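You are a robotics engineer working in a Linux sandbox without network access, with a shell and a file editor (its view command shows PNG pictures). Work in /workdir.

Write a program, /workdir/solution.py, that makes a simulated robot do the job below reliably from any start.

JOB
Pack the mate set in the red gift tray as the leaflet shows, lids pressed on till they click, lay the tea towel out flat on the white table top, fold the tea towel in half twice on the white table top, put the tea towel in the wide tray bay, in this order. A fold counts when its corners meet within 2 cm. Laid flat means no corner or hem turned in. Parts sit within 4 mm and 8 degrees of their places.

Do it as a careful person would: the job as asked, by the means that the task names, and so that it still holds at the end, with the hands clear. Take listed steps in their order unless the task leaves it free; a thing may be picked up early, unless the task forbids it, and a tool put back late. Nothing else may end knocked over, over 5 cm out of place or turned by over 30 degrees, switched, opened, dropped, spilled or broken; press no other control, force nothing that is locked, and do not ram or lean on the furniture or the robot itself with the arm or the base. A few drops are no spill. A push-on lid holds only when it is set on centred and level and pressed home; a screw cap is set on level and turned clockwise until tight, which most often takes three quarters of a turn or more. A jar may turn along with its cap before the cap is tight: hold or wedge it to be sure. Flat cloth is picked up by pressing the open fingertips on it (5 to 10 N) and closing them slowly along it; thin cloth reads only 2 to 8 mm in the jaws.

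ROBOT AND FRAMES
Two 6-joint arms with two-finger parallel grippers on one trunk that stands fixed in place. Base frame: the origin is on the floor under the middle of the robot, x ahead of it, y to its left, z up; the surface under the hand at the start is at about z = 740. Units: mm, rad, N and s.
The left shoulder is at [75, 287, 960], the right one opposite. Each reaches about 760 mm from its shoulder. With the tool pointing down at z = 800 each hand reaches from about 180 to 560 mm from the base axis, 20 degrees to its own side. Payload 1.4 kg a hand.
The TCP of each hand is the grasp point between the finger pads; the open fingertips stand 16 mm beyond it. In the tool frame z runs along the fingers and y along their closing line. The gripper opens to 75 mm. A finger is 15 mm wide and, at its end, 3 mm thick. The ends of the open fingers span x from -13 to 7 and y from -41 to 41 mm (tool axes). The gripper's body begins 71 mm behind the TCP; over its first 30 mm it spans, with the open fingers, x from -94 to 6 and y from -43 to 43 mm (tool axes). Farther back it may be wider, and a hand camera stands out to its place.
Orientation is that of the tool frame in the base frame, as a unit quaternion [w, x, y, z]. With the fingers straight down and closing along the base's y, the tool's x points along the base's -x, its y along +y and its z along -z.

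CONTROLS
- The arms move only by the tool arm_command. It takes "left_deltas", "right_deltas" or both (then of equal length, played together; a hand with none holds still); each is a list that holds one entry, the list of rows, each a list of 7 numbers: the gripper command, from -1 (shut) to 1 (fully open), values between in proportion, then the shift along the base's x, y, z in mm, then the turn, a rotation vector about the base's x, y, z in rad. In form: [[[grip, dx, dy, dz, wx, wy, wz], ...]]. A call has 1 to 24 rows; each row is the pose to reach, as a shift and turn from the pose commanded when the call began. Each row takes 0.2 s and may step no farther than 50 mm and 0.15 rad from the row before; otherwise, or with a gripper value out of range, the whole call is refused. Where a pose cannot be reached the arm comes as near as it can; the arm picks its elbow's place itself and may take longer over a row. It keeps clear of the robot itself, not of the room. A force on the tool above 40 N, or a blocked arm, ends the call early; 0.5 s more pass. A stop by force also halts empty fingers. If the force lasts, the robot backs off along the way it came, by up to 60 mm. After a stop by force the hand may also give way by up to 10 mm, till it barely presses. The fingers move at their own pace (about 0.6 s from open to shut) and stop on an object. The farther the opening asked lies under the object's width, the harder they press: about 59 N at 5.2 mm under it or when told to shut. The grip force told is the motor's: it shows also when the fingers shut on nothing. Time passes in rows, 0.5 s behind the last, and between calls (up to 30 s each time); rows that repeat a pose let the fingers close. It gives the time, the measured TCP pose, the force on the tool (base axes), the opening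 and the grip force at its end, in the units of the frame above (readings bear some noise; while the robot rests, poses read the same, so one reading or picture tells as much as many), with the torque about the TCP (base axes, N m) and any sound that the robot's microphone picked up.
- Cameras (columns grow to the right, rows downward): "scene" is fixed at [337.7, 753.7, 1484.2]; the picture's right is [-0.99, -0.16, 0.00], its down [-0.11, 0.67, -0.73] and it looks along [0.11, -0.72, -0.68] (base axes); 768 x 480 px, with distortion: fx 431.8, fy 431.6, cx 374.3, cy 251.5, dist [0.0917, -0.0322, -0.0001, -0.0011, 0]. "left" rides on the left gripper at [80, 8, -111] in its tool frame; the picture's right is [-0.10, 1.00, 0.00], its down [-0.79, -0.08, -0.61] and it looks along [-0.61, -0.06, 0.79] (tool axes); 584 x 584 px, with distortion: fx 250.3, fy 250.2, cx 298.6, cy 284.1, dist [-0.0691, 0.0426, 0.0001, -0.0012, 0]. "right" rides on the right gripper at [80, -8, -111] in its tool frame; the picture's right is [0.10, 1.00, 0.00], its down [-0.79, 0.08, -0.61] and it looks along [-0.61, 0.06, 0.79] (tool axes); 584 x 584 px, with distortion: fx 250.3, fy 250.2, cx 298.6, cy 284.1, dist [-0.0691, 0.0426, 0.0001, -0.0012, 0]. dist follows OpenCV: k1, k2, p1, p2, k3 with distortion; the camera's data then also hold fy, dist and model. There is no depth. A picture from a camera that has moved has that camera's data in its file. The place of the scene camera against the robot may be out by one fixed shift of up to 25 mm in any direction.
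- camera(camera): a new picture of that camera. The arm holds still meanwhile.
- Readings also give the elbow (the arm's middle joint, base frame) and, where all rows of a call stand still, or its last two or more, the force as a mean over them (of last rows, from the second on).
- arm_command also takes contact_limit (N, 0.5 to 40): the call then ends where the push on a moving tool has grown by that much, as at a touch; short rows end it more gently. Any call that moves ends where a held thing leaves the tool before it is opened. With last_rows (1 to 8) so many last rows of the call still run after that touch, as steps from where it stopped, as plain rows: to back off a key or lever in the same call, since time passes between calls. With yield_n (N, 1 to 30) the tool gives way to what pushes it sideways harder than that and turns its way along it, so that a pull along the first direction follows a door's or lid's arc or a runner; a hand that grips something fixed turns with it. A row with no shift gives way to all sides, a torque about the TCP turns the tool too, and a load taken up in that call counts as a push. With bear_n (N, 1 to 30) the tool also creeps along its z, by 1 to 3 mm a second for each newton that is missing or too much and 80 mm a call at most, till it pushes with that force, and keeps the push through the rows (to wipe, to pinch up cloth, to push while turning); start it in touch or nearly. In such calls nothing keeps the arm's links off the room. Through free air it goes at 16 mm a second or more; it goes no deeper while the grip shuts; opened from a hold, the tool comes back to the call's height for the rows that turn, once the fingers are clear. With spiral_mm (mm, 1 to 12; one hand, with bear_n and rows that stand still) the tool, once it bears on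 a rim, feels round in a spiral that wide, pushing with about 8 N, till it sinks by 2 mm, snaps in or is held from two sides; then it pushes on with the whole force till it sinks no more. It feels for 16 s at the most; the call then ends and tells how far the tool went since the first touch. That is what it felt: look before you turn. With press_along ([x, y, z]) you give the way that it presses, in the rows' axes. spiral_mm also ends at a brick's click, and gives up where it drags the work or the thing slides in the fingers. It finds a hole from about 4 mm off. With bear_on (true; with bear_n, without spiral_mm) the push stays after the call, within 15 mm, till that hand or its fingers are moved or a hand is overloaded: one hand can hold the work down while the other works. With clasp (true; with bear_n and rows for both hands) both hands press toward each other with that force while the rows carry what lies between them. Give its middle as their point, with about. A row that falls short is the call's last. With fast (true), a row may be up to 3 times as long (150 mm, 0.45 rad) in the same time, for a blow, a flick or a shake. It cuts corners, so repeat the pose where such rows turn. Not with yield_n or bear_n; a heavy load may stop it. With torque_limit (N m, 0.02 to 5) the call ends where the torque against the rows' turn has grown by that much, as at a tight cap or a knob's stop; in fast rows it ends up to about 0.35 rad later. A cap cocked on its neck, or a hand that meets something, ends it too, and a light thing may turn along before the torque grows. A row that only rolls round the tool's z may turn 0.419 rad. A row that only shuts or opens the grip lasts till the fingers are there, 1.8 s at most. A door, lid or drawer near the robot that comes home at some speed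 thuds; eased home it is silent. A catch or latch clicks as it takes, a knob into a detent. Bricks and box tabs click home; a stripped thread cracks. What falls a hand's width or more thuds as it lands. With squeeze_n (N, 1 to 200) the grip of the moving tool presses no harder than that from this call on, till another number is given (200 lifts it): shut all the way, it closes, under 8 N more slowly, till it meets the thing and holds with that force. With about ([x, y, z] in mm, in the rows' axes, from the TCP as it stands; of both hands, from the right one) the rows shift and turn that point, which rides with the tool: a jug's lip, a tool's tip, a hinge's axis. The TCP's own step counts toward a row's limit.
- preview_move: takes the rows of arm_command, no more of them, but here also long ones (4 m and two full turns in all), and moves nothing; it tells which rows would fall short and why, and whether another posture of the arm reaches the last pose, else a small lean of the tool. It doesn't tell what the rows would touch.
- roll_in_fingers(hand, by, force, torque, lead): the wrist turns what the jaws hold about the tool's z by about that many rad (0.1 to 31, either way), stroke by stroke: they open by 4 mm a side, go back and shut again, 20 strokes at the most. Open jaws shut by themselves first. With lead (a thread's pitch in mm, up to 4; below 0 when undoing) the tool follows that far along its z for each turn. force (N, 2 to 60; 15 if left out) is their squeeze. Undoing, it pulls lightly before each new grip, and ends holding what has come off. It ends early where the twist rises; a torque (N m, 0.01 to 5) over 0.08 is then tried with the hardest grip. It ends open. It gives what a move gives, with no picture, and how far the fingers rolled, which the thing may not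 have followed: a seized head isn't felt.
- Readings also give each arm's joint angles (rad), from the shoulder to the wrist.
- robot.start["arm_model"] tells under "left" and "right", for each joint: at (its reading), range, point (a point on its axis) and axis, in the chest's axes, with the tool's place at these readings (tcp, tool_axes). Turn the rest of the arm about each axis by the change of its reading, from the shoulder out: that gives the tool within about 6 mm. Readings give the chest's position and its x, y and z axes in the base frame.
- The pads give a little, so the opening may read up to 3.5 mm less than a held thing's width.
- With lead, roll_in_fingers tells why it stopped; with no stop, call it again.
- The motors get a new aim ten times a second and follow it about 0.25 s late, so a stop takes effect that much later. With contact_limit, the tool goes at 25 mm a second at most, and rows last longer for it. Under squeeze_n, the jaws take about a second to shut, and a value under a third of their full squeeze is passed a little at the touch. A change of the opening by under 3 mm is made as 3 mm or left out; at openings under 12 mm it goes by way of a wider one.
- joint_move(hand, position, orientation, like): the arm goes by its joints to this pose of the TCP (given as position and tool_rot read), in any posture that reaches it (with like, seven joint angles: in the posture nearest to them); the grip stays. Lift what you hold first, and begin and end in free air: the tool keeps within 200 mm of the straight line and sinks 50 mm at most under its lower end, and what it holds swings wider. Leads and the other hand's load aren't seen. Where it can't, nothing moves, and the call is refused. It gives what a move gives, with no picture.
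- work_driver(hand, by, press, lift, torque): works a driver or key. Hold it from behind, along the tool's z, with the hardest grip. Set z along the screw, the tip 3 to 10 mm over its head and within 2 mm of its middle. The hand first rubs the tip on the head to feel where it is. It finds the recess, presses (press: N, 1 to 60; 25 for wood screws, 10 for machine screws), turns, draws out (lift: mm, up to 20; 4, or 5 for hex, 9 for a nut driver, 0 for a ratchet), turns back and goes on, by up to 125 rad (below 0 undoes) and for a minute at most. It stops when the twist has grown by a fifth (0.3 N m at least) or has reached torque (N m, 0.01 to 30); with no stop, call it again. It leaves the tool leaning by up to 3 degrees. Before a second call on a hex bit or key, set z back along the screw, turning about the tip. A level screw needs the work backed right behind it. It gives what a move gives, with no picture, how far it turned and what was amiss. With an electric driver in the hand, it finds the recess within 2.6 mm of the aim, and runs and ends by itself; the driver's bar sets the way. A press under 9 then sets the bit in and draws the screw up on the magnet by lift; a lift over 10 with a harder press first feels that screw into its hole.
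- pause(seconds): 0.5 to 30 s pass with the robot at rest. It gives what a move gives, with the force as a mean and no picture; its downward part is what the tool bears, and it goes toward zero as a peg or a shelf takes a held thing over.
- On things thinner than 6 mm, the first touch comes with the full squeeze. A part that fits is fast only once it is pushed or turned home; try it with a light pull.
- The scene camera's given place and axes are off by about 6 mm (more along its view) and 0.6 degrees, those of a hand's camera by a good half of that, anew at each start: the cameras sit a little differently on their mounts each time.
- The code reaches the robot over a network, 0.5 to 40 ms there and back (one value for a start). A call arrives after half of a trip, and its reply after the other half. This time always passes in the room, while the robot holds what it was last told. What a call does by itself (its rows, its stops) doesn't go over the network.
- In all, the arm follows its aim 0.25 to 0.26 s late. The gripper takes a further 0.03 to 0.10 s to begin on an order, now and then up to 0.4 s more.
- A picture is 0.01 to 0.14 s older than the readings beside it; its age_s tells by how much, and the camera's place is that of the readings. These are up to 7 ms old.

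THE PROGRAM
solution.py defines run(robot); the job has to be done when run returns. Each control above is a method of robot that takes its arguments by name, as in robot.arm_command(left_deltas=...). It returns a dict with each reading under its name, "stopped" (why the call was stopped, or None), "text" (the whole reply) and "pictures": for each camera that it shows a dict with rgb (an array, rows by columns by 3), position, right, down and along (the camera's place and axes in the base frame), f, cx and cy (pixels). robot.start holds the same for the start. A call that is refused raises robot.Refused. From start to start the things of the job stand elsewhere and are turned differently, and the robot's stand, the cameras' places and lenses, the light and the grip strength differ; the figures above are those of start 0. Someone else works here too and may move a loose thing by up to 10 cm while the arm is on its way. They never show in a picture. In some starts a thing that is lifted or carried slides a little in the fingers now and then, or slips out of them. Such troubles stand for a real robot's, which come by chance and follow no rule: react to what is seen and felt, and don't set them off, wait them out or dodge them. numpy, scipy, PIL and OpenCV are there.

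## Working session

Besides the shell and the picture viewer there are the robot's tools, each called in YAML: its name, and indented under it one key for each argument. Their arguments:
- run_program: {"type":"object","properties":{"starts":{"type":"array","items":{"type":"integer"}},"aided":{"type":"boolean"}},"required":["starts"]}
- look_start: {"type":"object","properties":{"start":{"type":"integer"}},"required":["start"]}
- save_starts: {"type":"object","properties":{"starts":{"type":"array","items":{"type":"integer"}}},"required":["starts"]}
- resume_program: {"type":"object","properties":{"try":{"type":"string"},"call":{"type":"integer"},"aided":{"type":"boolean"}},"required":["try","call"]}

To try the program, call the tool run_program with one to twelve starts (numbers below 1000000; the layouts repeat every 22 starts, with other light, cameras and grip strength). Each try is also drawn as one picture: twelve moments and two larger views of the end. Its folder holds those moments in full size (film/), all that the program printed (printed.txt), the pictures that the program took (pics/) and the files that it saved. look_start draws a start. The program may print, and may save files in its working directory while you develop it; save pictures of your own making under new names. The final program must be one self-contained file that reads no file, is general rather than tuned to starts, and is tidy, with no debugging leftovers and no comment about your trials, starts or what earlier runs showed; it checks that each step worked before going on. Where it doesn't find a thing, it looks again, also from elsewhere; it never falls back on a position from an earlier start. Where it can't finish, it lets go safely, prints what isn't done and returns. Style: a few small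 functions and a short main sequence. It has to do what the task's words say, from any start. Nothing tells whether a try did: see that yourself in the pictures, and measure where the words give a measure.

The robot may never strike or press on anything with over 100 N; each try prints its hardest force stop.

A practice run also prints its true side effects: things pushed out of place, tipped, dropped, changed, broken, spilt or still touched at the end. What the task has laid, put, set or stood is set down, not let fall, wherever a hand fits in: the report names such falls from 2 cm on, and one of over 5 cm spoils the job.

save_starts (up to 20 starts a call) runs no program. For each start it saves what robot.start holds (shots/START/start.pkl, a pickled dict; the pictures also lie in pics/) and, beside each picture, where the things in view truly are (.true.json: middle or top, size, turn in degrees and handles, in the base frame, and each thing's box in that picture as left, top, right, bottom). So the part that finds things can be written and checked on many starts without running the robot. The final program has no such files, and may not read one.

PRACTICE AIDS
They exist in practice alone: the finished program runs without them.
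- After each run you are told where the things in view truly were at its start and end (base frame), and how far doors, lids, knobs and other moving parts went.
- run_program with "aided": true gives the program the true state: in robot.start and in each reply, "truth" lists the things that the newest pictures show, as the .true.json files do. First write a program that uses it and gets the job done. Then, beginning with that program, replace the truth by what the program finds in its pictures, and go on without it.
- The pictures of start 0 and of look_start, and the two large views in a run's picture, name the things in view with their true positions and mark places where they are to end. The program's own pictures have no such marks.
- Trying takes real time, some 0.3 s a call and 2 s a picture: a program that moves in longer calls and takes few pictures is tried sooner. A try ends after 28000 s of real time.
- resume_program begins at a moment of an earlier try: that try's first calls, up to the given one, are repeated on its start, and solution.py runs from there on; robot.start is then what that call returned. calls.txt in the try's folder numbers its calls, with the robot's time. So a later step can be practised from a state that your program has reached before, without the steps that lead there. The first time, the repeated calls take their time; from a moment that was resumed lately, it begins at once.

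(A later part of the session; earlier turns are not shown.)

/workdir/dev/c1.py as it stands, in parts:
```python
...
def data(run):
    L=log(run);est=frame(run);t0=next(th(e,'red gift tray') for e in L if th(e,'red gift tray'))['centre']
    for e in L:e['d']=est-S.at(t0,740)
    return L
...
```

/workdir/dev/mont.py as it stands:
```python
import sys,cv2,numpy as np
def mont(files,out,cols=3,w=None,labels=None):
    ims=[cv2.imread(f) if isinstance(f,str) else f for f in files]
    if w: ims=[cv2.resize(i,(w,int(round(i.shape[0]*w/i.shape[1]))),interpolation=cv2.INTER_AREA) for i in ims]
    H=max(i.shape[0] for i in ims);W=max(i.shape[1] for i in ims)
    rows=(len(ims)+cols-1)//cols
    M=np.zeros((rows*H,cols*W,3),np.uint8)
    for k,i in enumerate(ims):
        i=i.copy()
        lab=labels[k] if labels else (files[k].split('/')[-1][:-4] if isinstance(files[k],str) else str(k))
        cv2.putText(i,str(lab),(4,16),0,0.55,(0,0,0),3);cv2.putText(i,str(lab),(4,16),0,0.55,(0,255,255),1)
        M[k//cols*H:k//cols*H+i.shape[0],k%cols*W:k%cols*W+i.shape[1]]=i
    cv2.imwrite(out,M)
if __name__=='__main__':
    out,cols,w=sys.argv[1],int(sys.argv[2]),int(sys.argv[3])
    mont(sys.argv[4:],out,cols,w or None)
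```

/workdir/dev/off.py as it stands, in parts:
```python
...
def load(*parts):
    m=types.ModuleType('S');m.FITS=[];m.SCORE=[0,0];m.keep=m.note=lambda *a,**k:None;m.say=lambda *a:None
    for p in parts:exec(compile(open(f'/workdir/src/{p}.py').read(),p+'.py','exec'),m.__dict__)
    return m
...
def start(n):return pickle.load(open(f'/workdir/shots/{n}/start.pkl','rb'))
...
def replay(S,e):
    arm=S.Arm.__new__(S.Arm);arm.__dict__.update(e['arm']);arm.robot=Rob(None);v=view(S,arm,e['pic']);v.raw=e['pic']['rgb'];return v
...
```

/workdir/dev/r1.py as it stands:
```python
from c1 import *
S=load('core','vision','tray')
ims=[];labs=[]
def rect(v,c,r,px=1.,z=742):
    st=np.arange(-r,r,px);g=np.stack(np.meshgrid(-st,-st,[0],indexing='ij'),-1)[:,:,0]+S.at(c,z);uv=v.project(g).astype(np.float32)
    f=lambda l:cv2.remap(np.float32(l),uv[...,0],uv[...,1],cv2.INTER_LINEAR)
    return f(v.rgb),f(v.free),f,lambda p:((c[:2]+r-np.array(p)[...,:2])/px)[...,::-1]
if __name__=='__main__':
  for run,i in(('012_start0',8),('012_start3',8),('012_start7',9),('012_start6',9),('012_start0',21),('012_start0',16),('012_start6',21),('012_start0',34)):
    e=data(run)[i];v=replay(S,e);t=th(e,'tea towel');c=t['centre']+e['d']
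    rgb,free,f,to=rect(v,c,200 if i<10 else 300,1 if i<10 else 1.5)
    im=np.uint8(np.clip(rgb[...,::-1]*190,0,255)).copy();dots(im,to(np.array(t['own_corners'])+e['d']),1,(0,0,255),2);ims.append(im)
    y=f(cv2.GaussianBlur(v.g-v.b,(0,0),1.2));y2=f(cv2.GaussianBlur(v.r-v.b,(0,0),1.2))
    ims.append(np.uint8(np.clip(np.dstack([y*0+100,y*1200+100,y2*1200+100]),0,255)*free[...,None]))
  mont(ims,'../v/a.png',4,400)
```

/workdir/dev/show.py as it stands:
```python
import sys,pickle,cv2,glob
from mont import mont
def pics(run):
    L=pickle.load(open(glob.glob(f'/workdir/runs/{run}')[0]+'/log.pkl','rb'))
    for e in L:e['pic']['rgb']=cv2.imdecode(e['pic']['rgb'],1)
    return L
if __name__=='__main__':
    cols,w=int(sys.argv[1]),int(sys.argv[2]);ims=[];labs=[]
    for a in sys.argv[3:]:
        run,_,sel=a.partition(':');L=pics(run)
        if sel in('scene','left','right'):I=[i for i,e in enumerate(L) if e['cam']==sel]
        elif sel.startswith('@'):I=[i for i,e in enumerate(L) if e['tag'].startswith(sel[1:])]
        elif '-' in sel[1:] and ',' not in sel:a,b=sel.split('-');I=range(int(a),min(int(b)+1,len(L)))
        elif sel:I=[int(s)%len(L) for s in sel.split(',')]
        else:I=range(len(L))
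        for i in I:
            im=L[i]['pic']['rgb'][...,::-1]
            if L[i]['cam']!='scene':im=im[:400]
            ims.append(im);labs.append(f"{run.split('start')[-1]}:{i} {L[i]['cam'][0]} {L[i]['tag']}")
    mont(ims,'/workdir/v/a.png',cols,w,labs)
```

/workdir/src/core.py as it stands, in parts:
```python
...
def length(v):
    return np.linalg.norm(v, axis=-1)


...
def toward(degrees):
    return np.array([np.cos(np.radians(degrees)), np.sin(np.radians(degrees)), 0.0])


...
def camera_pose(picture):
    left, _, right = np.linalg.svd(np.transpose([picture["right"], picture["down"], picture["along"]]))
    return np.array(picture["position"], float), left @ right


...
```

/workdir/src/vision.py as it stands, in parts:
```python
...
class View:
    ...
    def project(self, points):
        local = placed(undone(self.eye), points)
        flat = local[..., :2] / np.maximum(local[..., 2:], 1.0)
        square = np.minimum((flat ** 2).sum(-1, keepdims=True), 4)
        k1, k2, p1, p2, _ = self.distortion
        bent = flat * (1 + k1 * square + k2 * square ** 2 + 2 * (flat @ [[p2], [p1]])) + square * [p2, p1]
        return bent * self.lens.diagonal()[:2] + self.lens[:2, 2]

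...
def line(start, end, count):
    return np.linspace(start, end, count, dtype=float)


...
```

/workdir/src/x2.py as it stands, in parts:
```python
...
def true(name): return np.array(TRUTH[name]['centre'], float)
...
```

View /workdir/v/b.png

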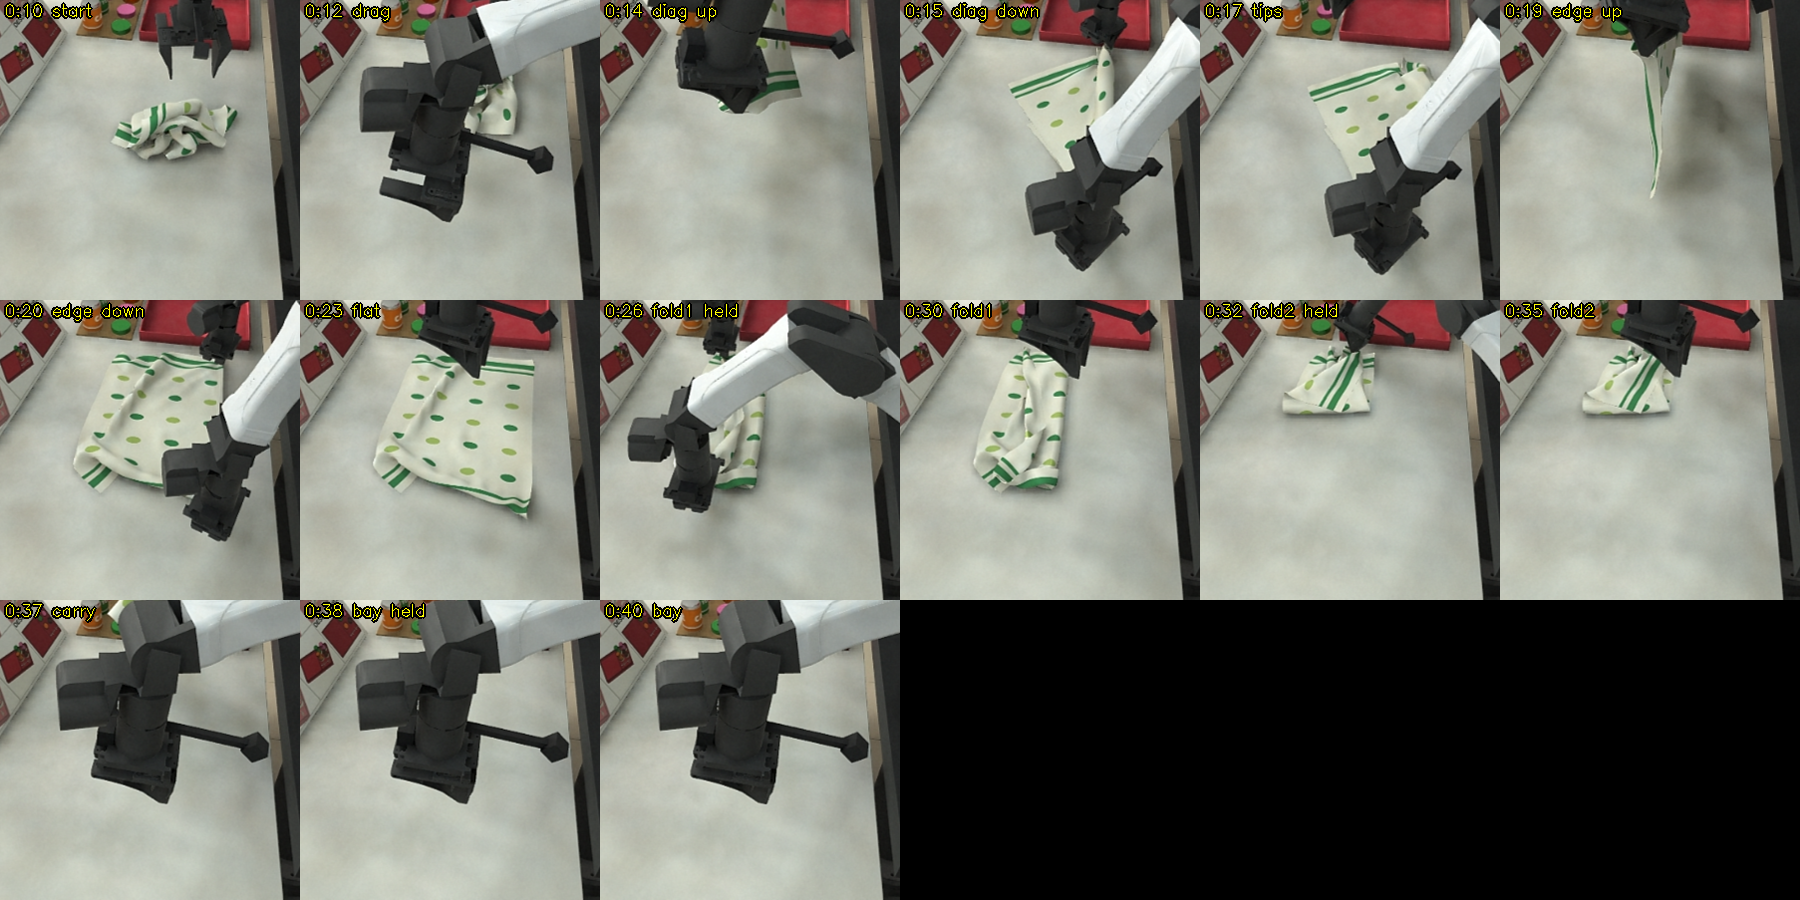

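View /workdir/v/a.png

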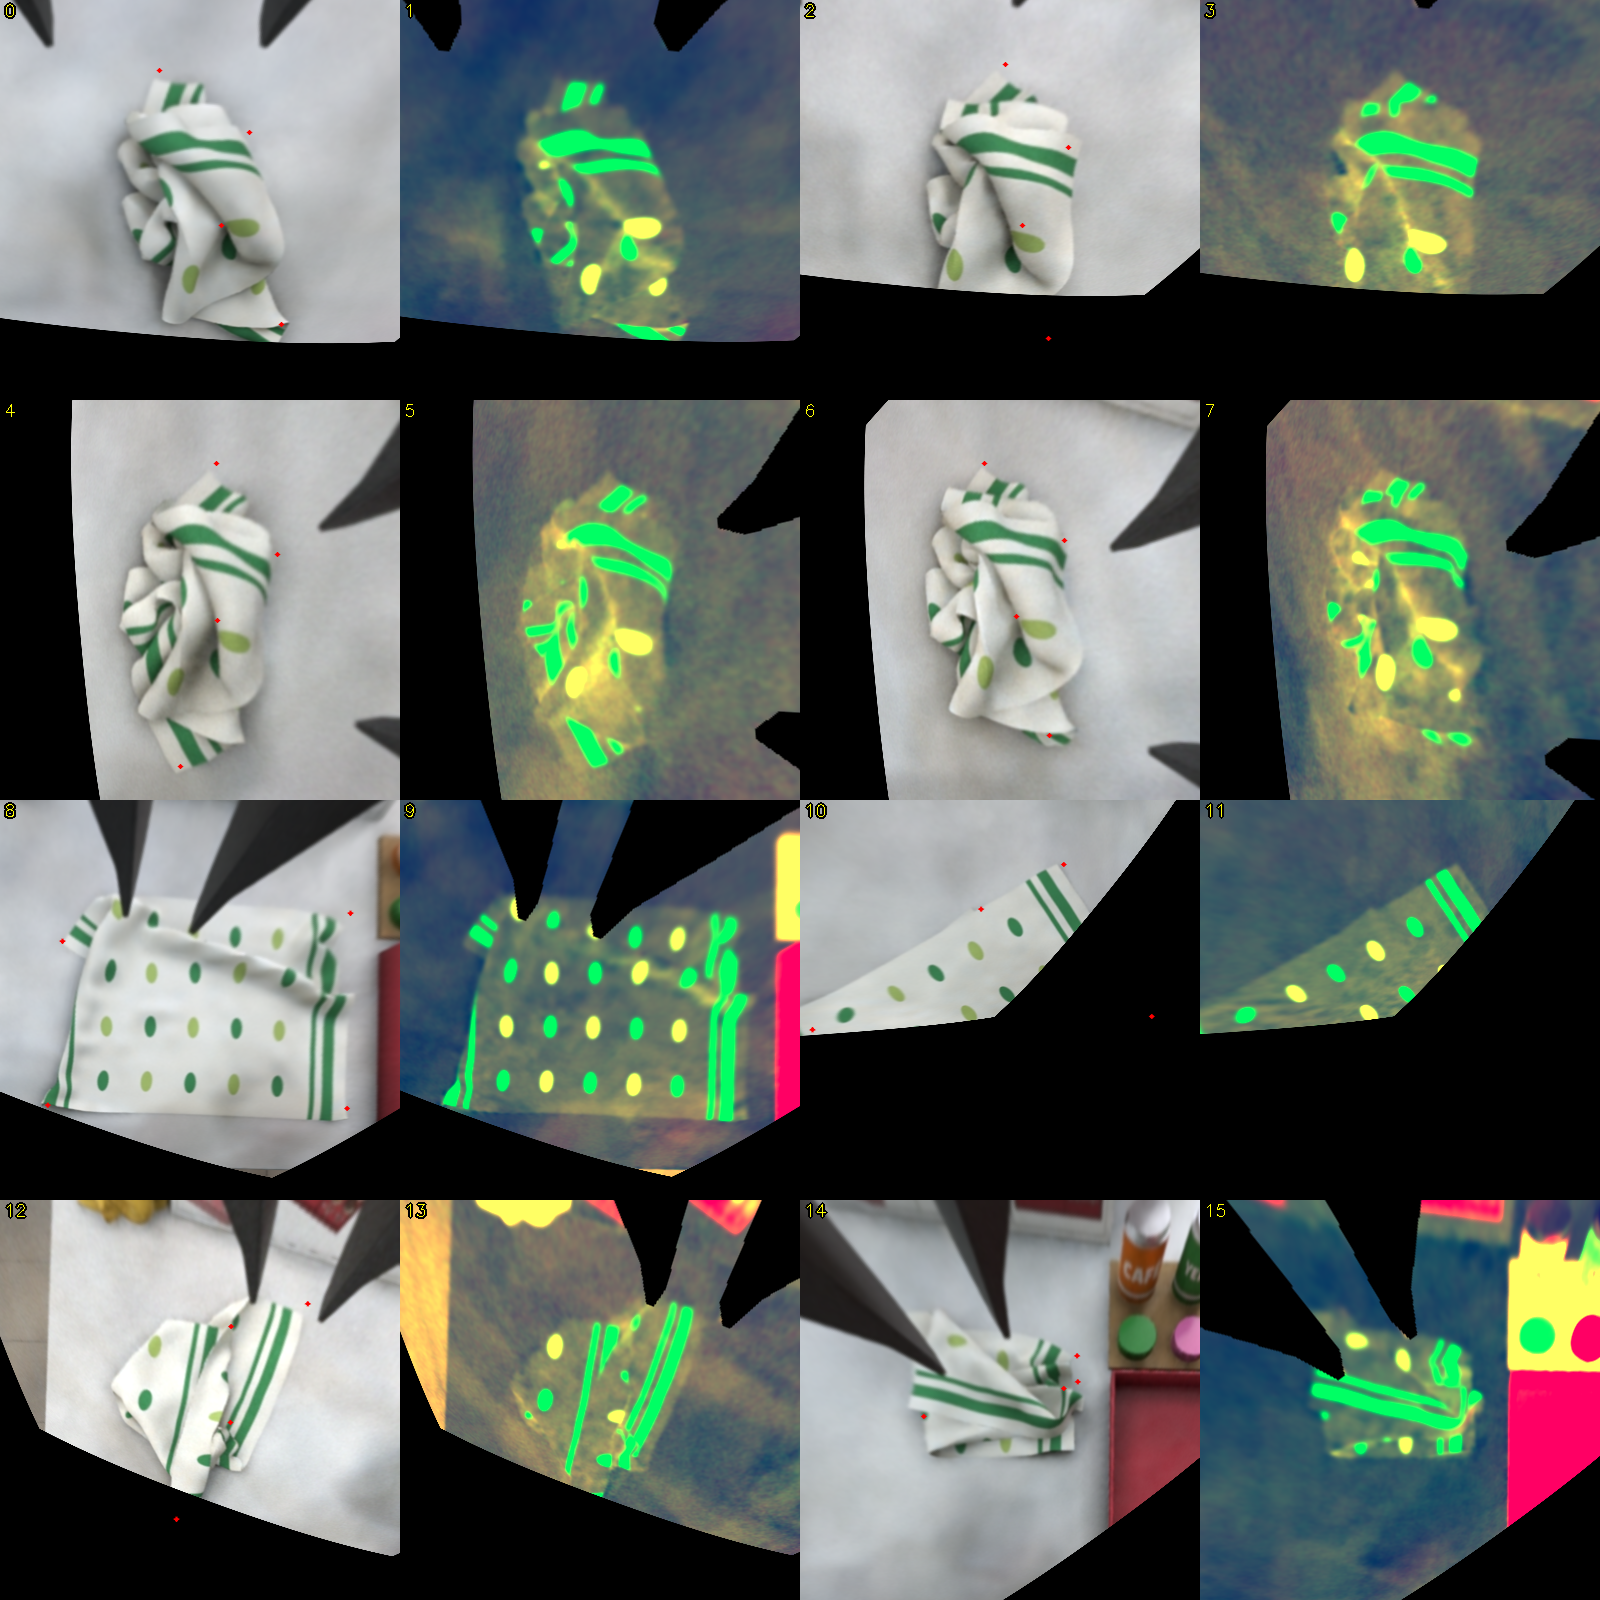

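```bash
cd /workdir/dev; python3 show.py 3 584 012_start0:18,24,25,27,28,29,31,36,39; sed -n 55,130p ../runs/012_start0/log.txt | grep -v PIC | cut -c1-150 | grep " n21 "
```

```text
  t102.3 r174 r n21 [548.5  26.7 771.4] e [-3.8  4.5 -1. ] [ 1.5  0.7 -0. ] F [-1.3  1.  -1. ] op 1.7  
  t138.8 r249 l n21 [277.6 316.7 770. ] e [-1.2 -0.8  1.1] [0.2 0.2 0.2] F [ 0.6  0.8 -1.9] op 2.4  
  t138.8 r249 r n21 [ 274.  -104.4  770. ] e [ 3.5 -2.1 -3.1] [-0.5 -0.8 -0.2] F [ 0.1 -2.1 -1.4] op 2.4  
  t167.5 r300 l n21 [441.7 294.3 771.4] e [-0.3 -2.3 -0.8] [-1.   0.1 -0.3] F [-0.3  0.1 -1.7] op 2.0  
  t192.6 r351 r n21 [453.8  79.3 771.5] e [ 2.6 -2.1 -0.2] [-0.2 -0.   0.2] F [-0.5 -1.2 -1. ] op 3.7  
```

View /workdir/v/a.png

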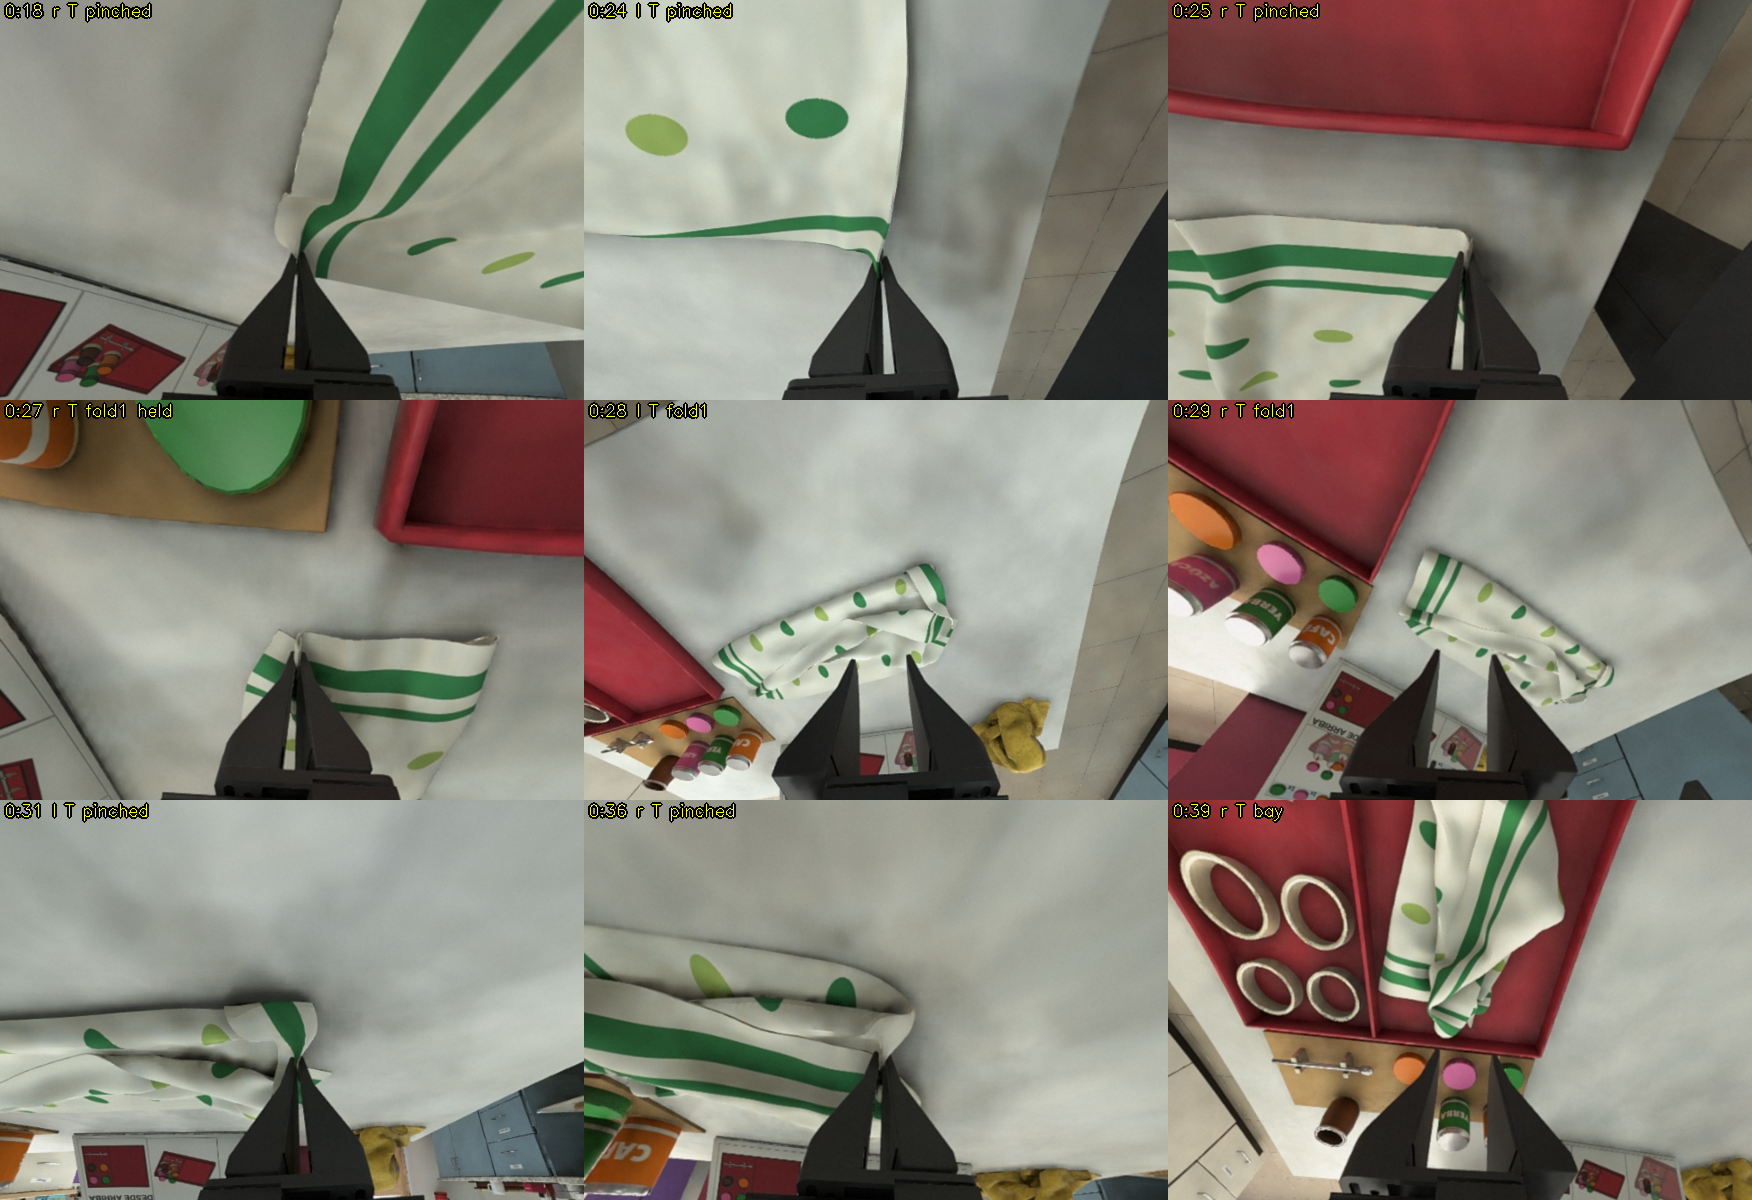

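```bash
cd /workdir; python3 - <<'E'
import json,glob,numpy as np
for s in range(22):
    T={}
    for f in glob.glob(f'shots/{s}/pics/*.true.json'):
        d=json.load(open(f)); d=d if isinstance(d,list) else d.get('things',d)
        for t in d:T[t['name']]=t
    if s==0:
        for k,t in T.items():
            if 'leaf' in k or 'towel' in k: print({a:b for a,b in t.items() if a!='box'})
        print(list(T))
    l=next(t for k,t in T.items() if 'leaf' in k);tr=T['red gift tray'];tw=T['tea towel']
    print(s,'tray',np.round(tr['centre'][:2]),'leaf',np.round(l['centre']),np.round(l['size']),round(l['yaw']),'towel',np.round(tw['centre'][:2]))
E
```

```text
{'name': 'tea towel', 'centre': [382.0, 142.0, 766.0], 'corners': [[271.0, 172.0, 760.0], [258.0, 53.0, 750.0], [499.0, 138.0, 757.0], [512.0, 183.0, 741.0]], 'top_z': 822.0, 'own_corners': [[357.0, 121.0, 741.0], [512.0, 183.0, 741.0], [450.0, 93.0, 749.0], [258.0, 61.0, 741.0]], 'lies_open': 0.17}
['green yerba tin', 'pink sugar tin', 'orange coffee tin', 'wooden mate cup', 'steel drinking straw', 'green tin lid', 'pink tin lid', 'orange tin lid', 'tea towel', 'white table top', 'wide tray bay', 'red gift tray', 'mate set board']Traceback (most recent call last):
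  File "<stdin>", line 11, in <module>
StopIteration
```

View /workdir/runs/012_start0/film.png

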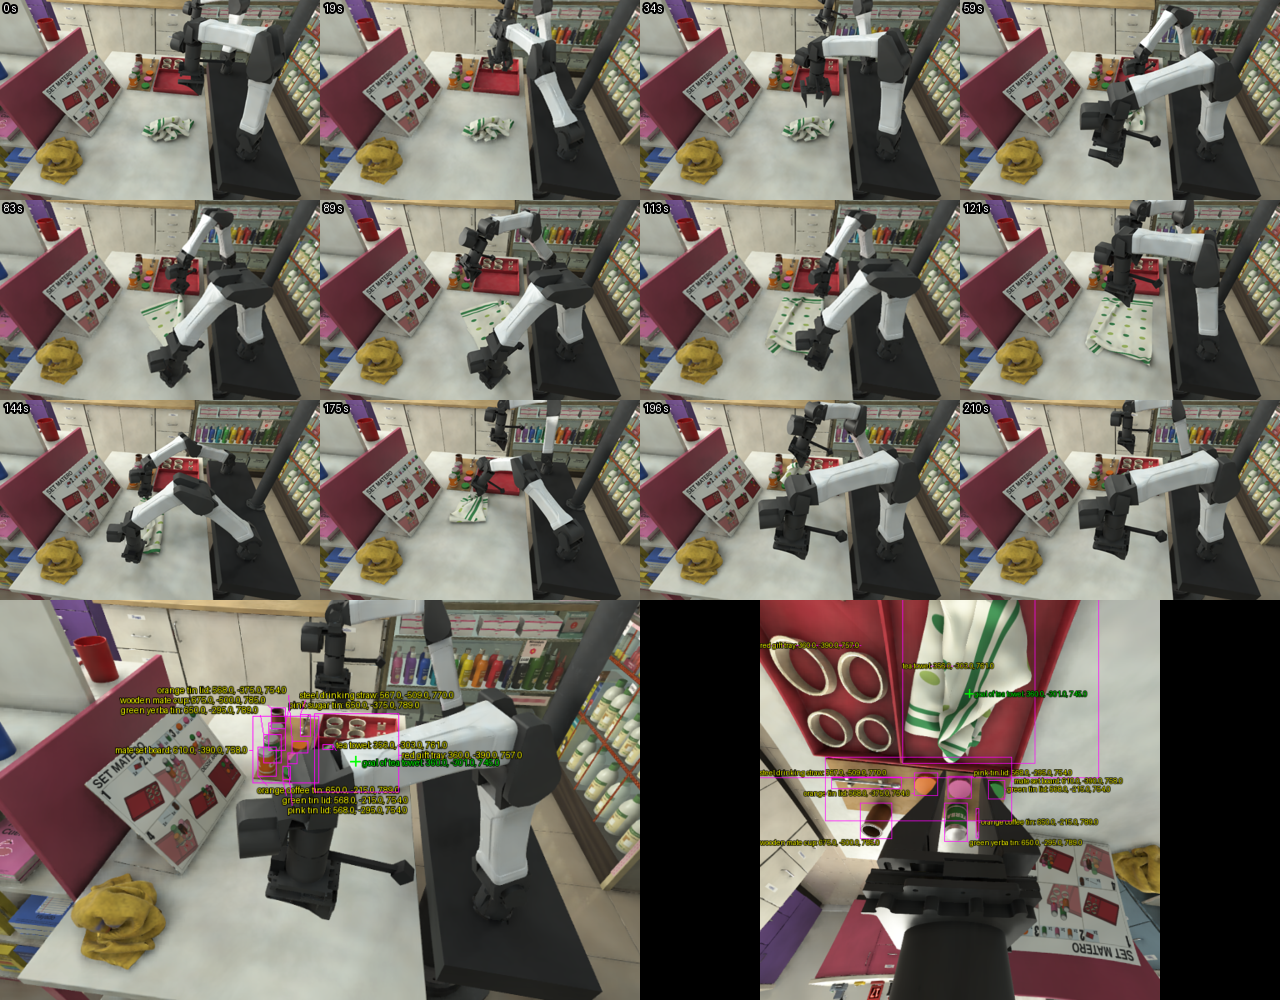

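```bash
cd /workdir/dev; cat l1.py | cut -c1-220; python3 l1.py | head -30; cat mont.py
```

```text
from off import *
S=load('core','vision','tray','parts')
out=[]
for run,i in(('011_start12',74),('011_start12',73)):
    e=log(run)[i];v=replay(S,e)
    und=cv2.undistort(v.raw,v.lens,v.distortion,None,v.lens*[[2],[2],[1]]) if 0 else None
    mx,my=cv2.initUndistortRectifyMap(v.lens,v.distortion,None,v.lens*[[3],[3],[1]]+[[0,0,0],[0,0,150],[0,0,0]],(1752,1752),cv2.CV_32FC1)
    im=cv2.remap(v.raw,mx,my,cv2.INTER_CUBIC).astype(np.float32);r,g,b=np.moveaxis(np.log(im+4),2,0)
    m=np.uint8((r-g>.55)&(abs(g-b)<.3));m[650:]=0;m[:,:150]=0;m=cv2.morphologyEx(m,cv2.MORPH_CLOSE,np.ones((9,9)))
    c=max(cv2.findContours(m,0,1)[0],key=cv2.contourArea);q=cv2.approxPolyN(cv2.convexHull(c),4).reshape(4,2).astype(np.float32)
    k=q.sum(1).argmin();q=np.roll(q,-k,0);print(q)
    if q[1,0]<q[3,0]:q=q[[0,3,2,1]]
    H=cv2.getPerspectiveTransform(q,np.float32([[0,0],[425*3,0],[425*3,900],[0,900]]))
    o=np.uint8(np.clip(cv2.warpPerspective(im,H,(700,900))*1.7,0,255))[...,::-1].copy()
    for y in(-202,-165.2,-124.5,-90.2,-47):cv2.line(o,(int((y+212.5)*3),100),(int((y+212.5)*3),140),(0,255,255))
    for x,y in S.RINGS.values():cv2.circle(o,(int((y+212.5)*3),(x+150)*3),4,(0,255,255))
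    out.append(o)
mont(out,'../v/a.png',2,500)
p=start(0)['pictures']['scene'];K=np.array([[p['f'],0,p['cx']],[0,p['fy'],p['cy']],[0,0,1]]);P,R=S.camera_pose(p)
for uv in((537,445),(720,475),(497,180)):
    d=R@np.r_[cv2.undistortPoints(np.array([[uv]],float),K,np.array(p['dist']))[0,0],1];print(uv,P+d*(919-P[2])/d[2])
[[249. 203.]
 [713. 351.]
 [691. 635.]
 [318. 559.]]
[[456. 234.]
 [827. 352.]
 [792. 599.]
 [485. 534.]]
(537, 445) [171.  479.5 919. ]
(720, 475) [-36.9 476.9 919. ]
(497, 180) [ 190.5 -129.2  919. ]
import sys,cv2,numpy as np
def mont(files,out,cols=3,w=None,labels=None):
    ims=[cv2.imread(f) if isinstance(f,str) else f for f in files]
    if w: ims=[cv2.resize(i,(w,int(round(i.shape[0]*w/i.shape[1]))),interpolation=cv2.INTER_AREA) for i in ims]
    H=max(i.shape[0] for i in ims);W=max(i.shape[1] for i in ims)
    rows=(len(ims)+cols-1)//cols
    M=np.zeros((rows*H,cols*W,3),np.uint8)
    for k,i in enumerate(ims):
        i=i.copy()
        lab=labels[k] if labels else (files[k].split('/')[-1][:-4] if isinstance(files[k],str) else str(k))
        cv2.putText(i,str(lab),(4,16),0,0.55,(0,0,0),3);cv2.putText(i,str(lab),(4,16),0,0.55,(0,255,255),1)
        M[k//cols*H:k//cols*H+i.shape[0],k%cols*W:k%cols*W+i.shape[1]]=i
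    cv2.imwrite(out,M)
if __name__=='__main__':
    out,cols,w=sys.argv[1],int(sys.argv[2]),int(sys.argv[3])
    mont(sys.argv[4:],out,cols,w or None)
```

```bash
cd /workdir/dev; cat > l2.py <<'E'
from off import *
import json
S=load('core','vision')
ims=[];labs=[]
for s in range(22):
    p=start(s)['pictures']['scene'];K=np.array([[p['f'],0,p['cx']],[0,p['fy'],p['cy']],[0,0,1]]);P,R=S.camera_pose(p)
    T={t['name']:t for f in glob.glob(f'../shots/{s}/pics/*.true.json') for t in (lambda d:d if isinstance(d,list) else d['things'])(json.load(open(f)))}
    px=3;xs=np.arange(800,100,-px);ys=np.arange(650,-250,-px);g=np.stack(np.meshgrid(xs,ys,[740.],indexing='ij'),-1)[:,:,0]
    uv=cv2.projectPoints((g.reshape(-1,3)-P)@R,np.zeros(3),np.zeros(3),K,np.array(p['dist']))[0].reshape(*g.shape[:2],2).astype(np.float32)
    im=cv2.remap(np.array(p['rgb'])[...,::-1].copy(),uv[...,0],uv[...,1],cv2.INTER_LINEAR)
    y0=T['red gift tray']['centre'][1]+212+50
    to=lambda x,y:(int((650-y)/px),int((800-x)/px))
    cv2.rectangle(im,to(568,y0+460),to(225,y0),(255,0,0),1)
    ims.append(im);labs.append(f"{s} {T['red gift tray']['centre'][:2]}")
mont(ims,'../v/a.png',6,None,labs)
E
python3 l2.py
```

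```text
(no output)
```

View /workdir/v/a.png

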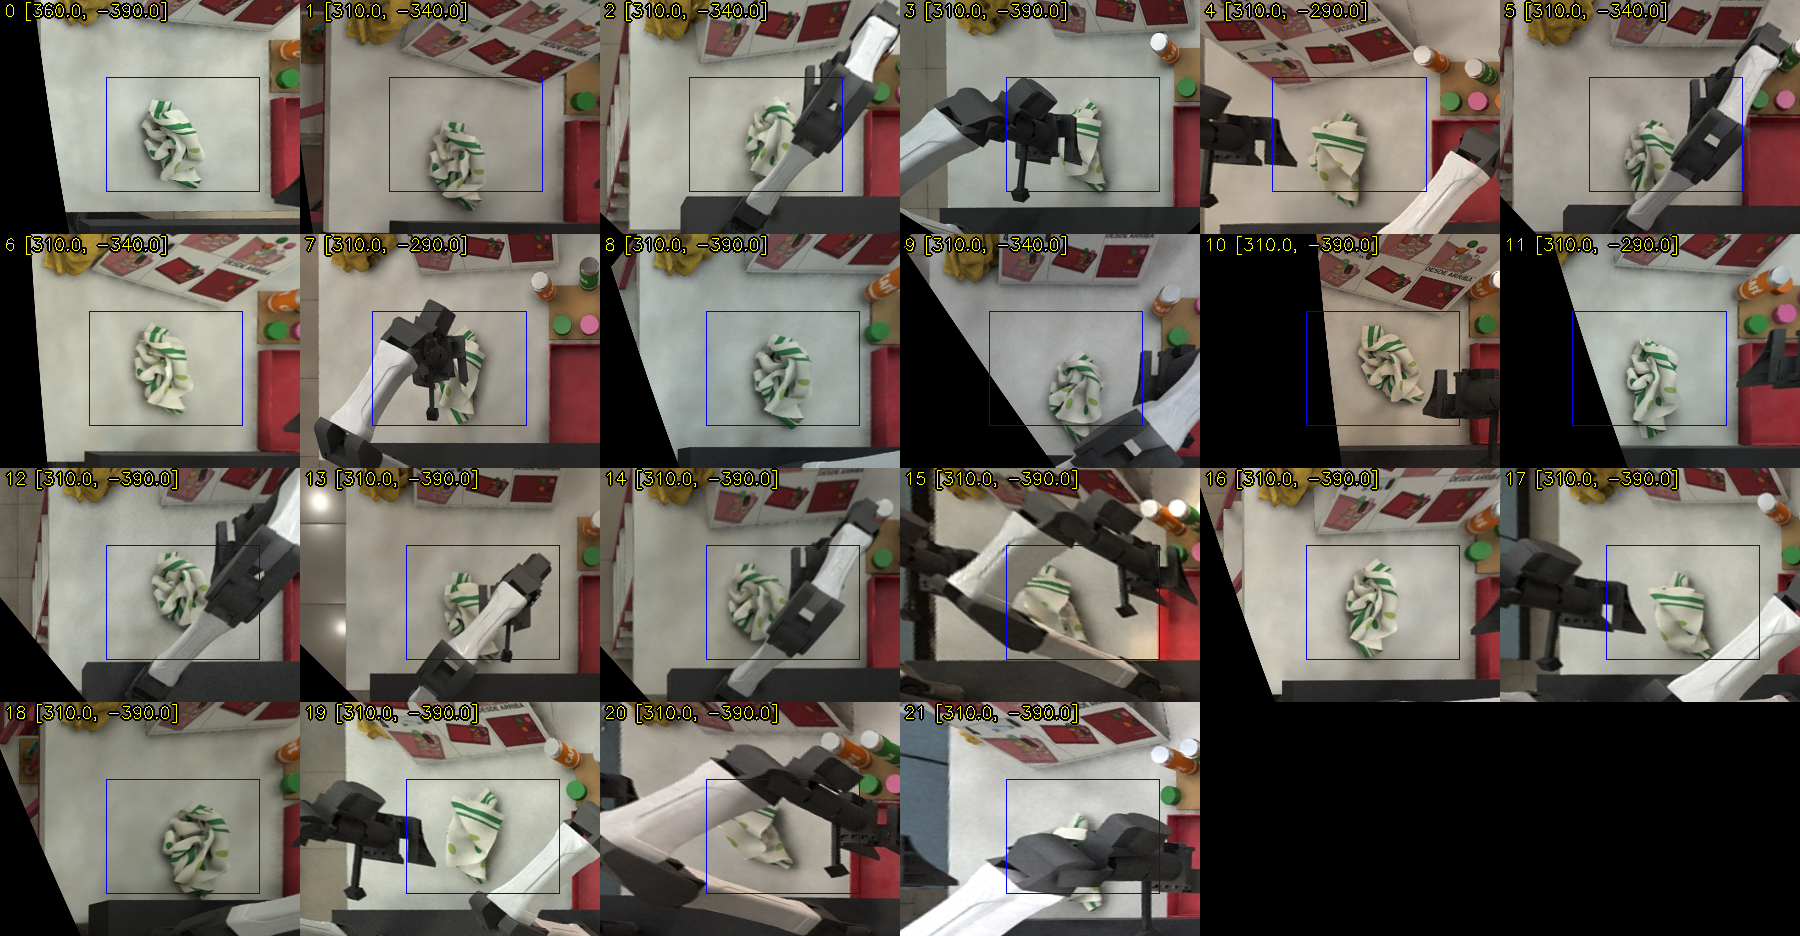

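```bash
cd /workdir/dev; cat > r2.py <<'E'
from r1 import *
ims=[]
for run,i in(('012_start0',21),('012_start0',22),('012_start0',16)):
    e=data(run)[i];v=replay(S,e);c=np.array([400,120,742.])
    rgb,free,f,to=rect(v,c,330,.5);m=np.uint8((f(v.g-v.b)>.32)&(f(v.g-v.r)>0)&(free>.5))
    n,lab,st,ce=cv2.connectedComponentsWithStats(m);D=np.array([c[:2]+330-.5*ce[k][::-1] for k in range(1,n) if 800<st[k,4]<2000])
    if i==16:a=D[np.argmin(S.length(D-[490,85]))];u=S.toward(123)[:2];w=S.toward(213)[:2]
    else:a=D[np.argmin(D@[1,1])];u=np.array([0,1.]);w=np.array([1,0.])
    ij=np.round(np.c_[(D-a)@u/65.7,(D-a)@w/85.75]);ok=(ij[:,1]<2)&(ij[:,0]<4)&(ij>=0).all(1)
    A=np.linalg.lstsq(np.c_[ij[ok],np.ones(ok.sum())],D[ok],rcond=None)[0];print(ok.sum(),S.length(A[:2]),np.abs(np.c_[ij[ok],np.ones(ok.sum())]@A-D[ok]).max())
    U,V=np.meshgrid(np.arange(-130,110,.4),np.arange(-70,130,.4));P=np.stack([U/65.7,V/85.75,1+0*U],-1)@A;P=np.dstack([P,742+0*U]);uv=v.project(P).astype(np.float32)
    im=np.uint8(np.clip(cv2.remap(v.rgb,uv[...,0],uv[...,1],cv2.INTER_CUBIC)[...,::-1]*190,0,255)).copy()
    for x in range(-120,110,10):cv2.line(im,(int((x+130)/.4),0),(int((x+130)/.4),15+15*(x%50==0)),(0,0,255))
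    for y in range(-70,130,10):cv2.line(im,(0,int((y+70)/.4)),(15+15*(y%50==0),int((y+70)/.4)),(0,0,255))
    ims.append(im);R=cv2.remap(v.rgb[...,0],uv[...,0],uv[...,1],cv2.INTER_LINEAR)
    for vv in(-30,-10,20):
        p=R[int((vv+70)/.4)];print(i,vv,U[0][1:][np.diff(p<(p.min()+np.percentile(p,80))/2)])
    p=R[:,int((130-70)/.4)];print('end',V[1:,0][np.diff(p<(p.min()+p[20])/2)])
mont(ims,'../v/a.png',3)
E
python3 r2.py
```

```text
8 [65.   83.34] 0.9625657618343553
21 -30 [-85.2 -68.4 -56.8 -50. ]
21 -10 [-84.4 -68.8 -56.4 -50.   -7.2   6.   61.6  68.8]
21 20 [-83.2 -67.6 -55.6 -48.4]
end [-50.4 117.6]
8 [67.36 85.24] 0.7920078547693805
22 -30 [-116.   -81.6  -66.8  -54.   -48.8]
22 -10 [-82.4 -67.2 -55.6 -49.2  -6.8   6.8  64.8  68.8]
22 20 [-82.  -66.  -54.4 -47.6]
end [-64.8 -49.6]
6 [67.73 79.41] 2.0883533142160786
16 -30 [-86.4 -70.  -58.8 -51.2]
16 -10 [-85.6 -68.8 -57.6 -50.4  -8.8   5.6]
16 20 [-84.  -67.6 -56.  -48.8]
end [-14.4]
```

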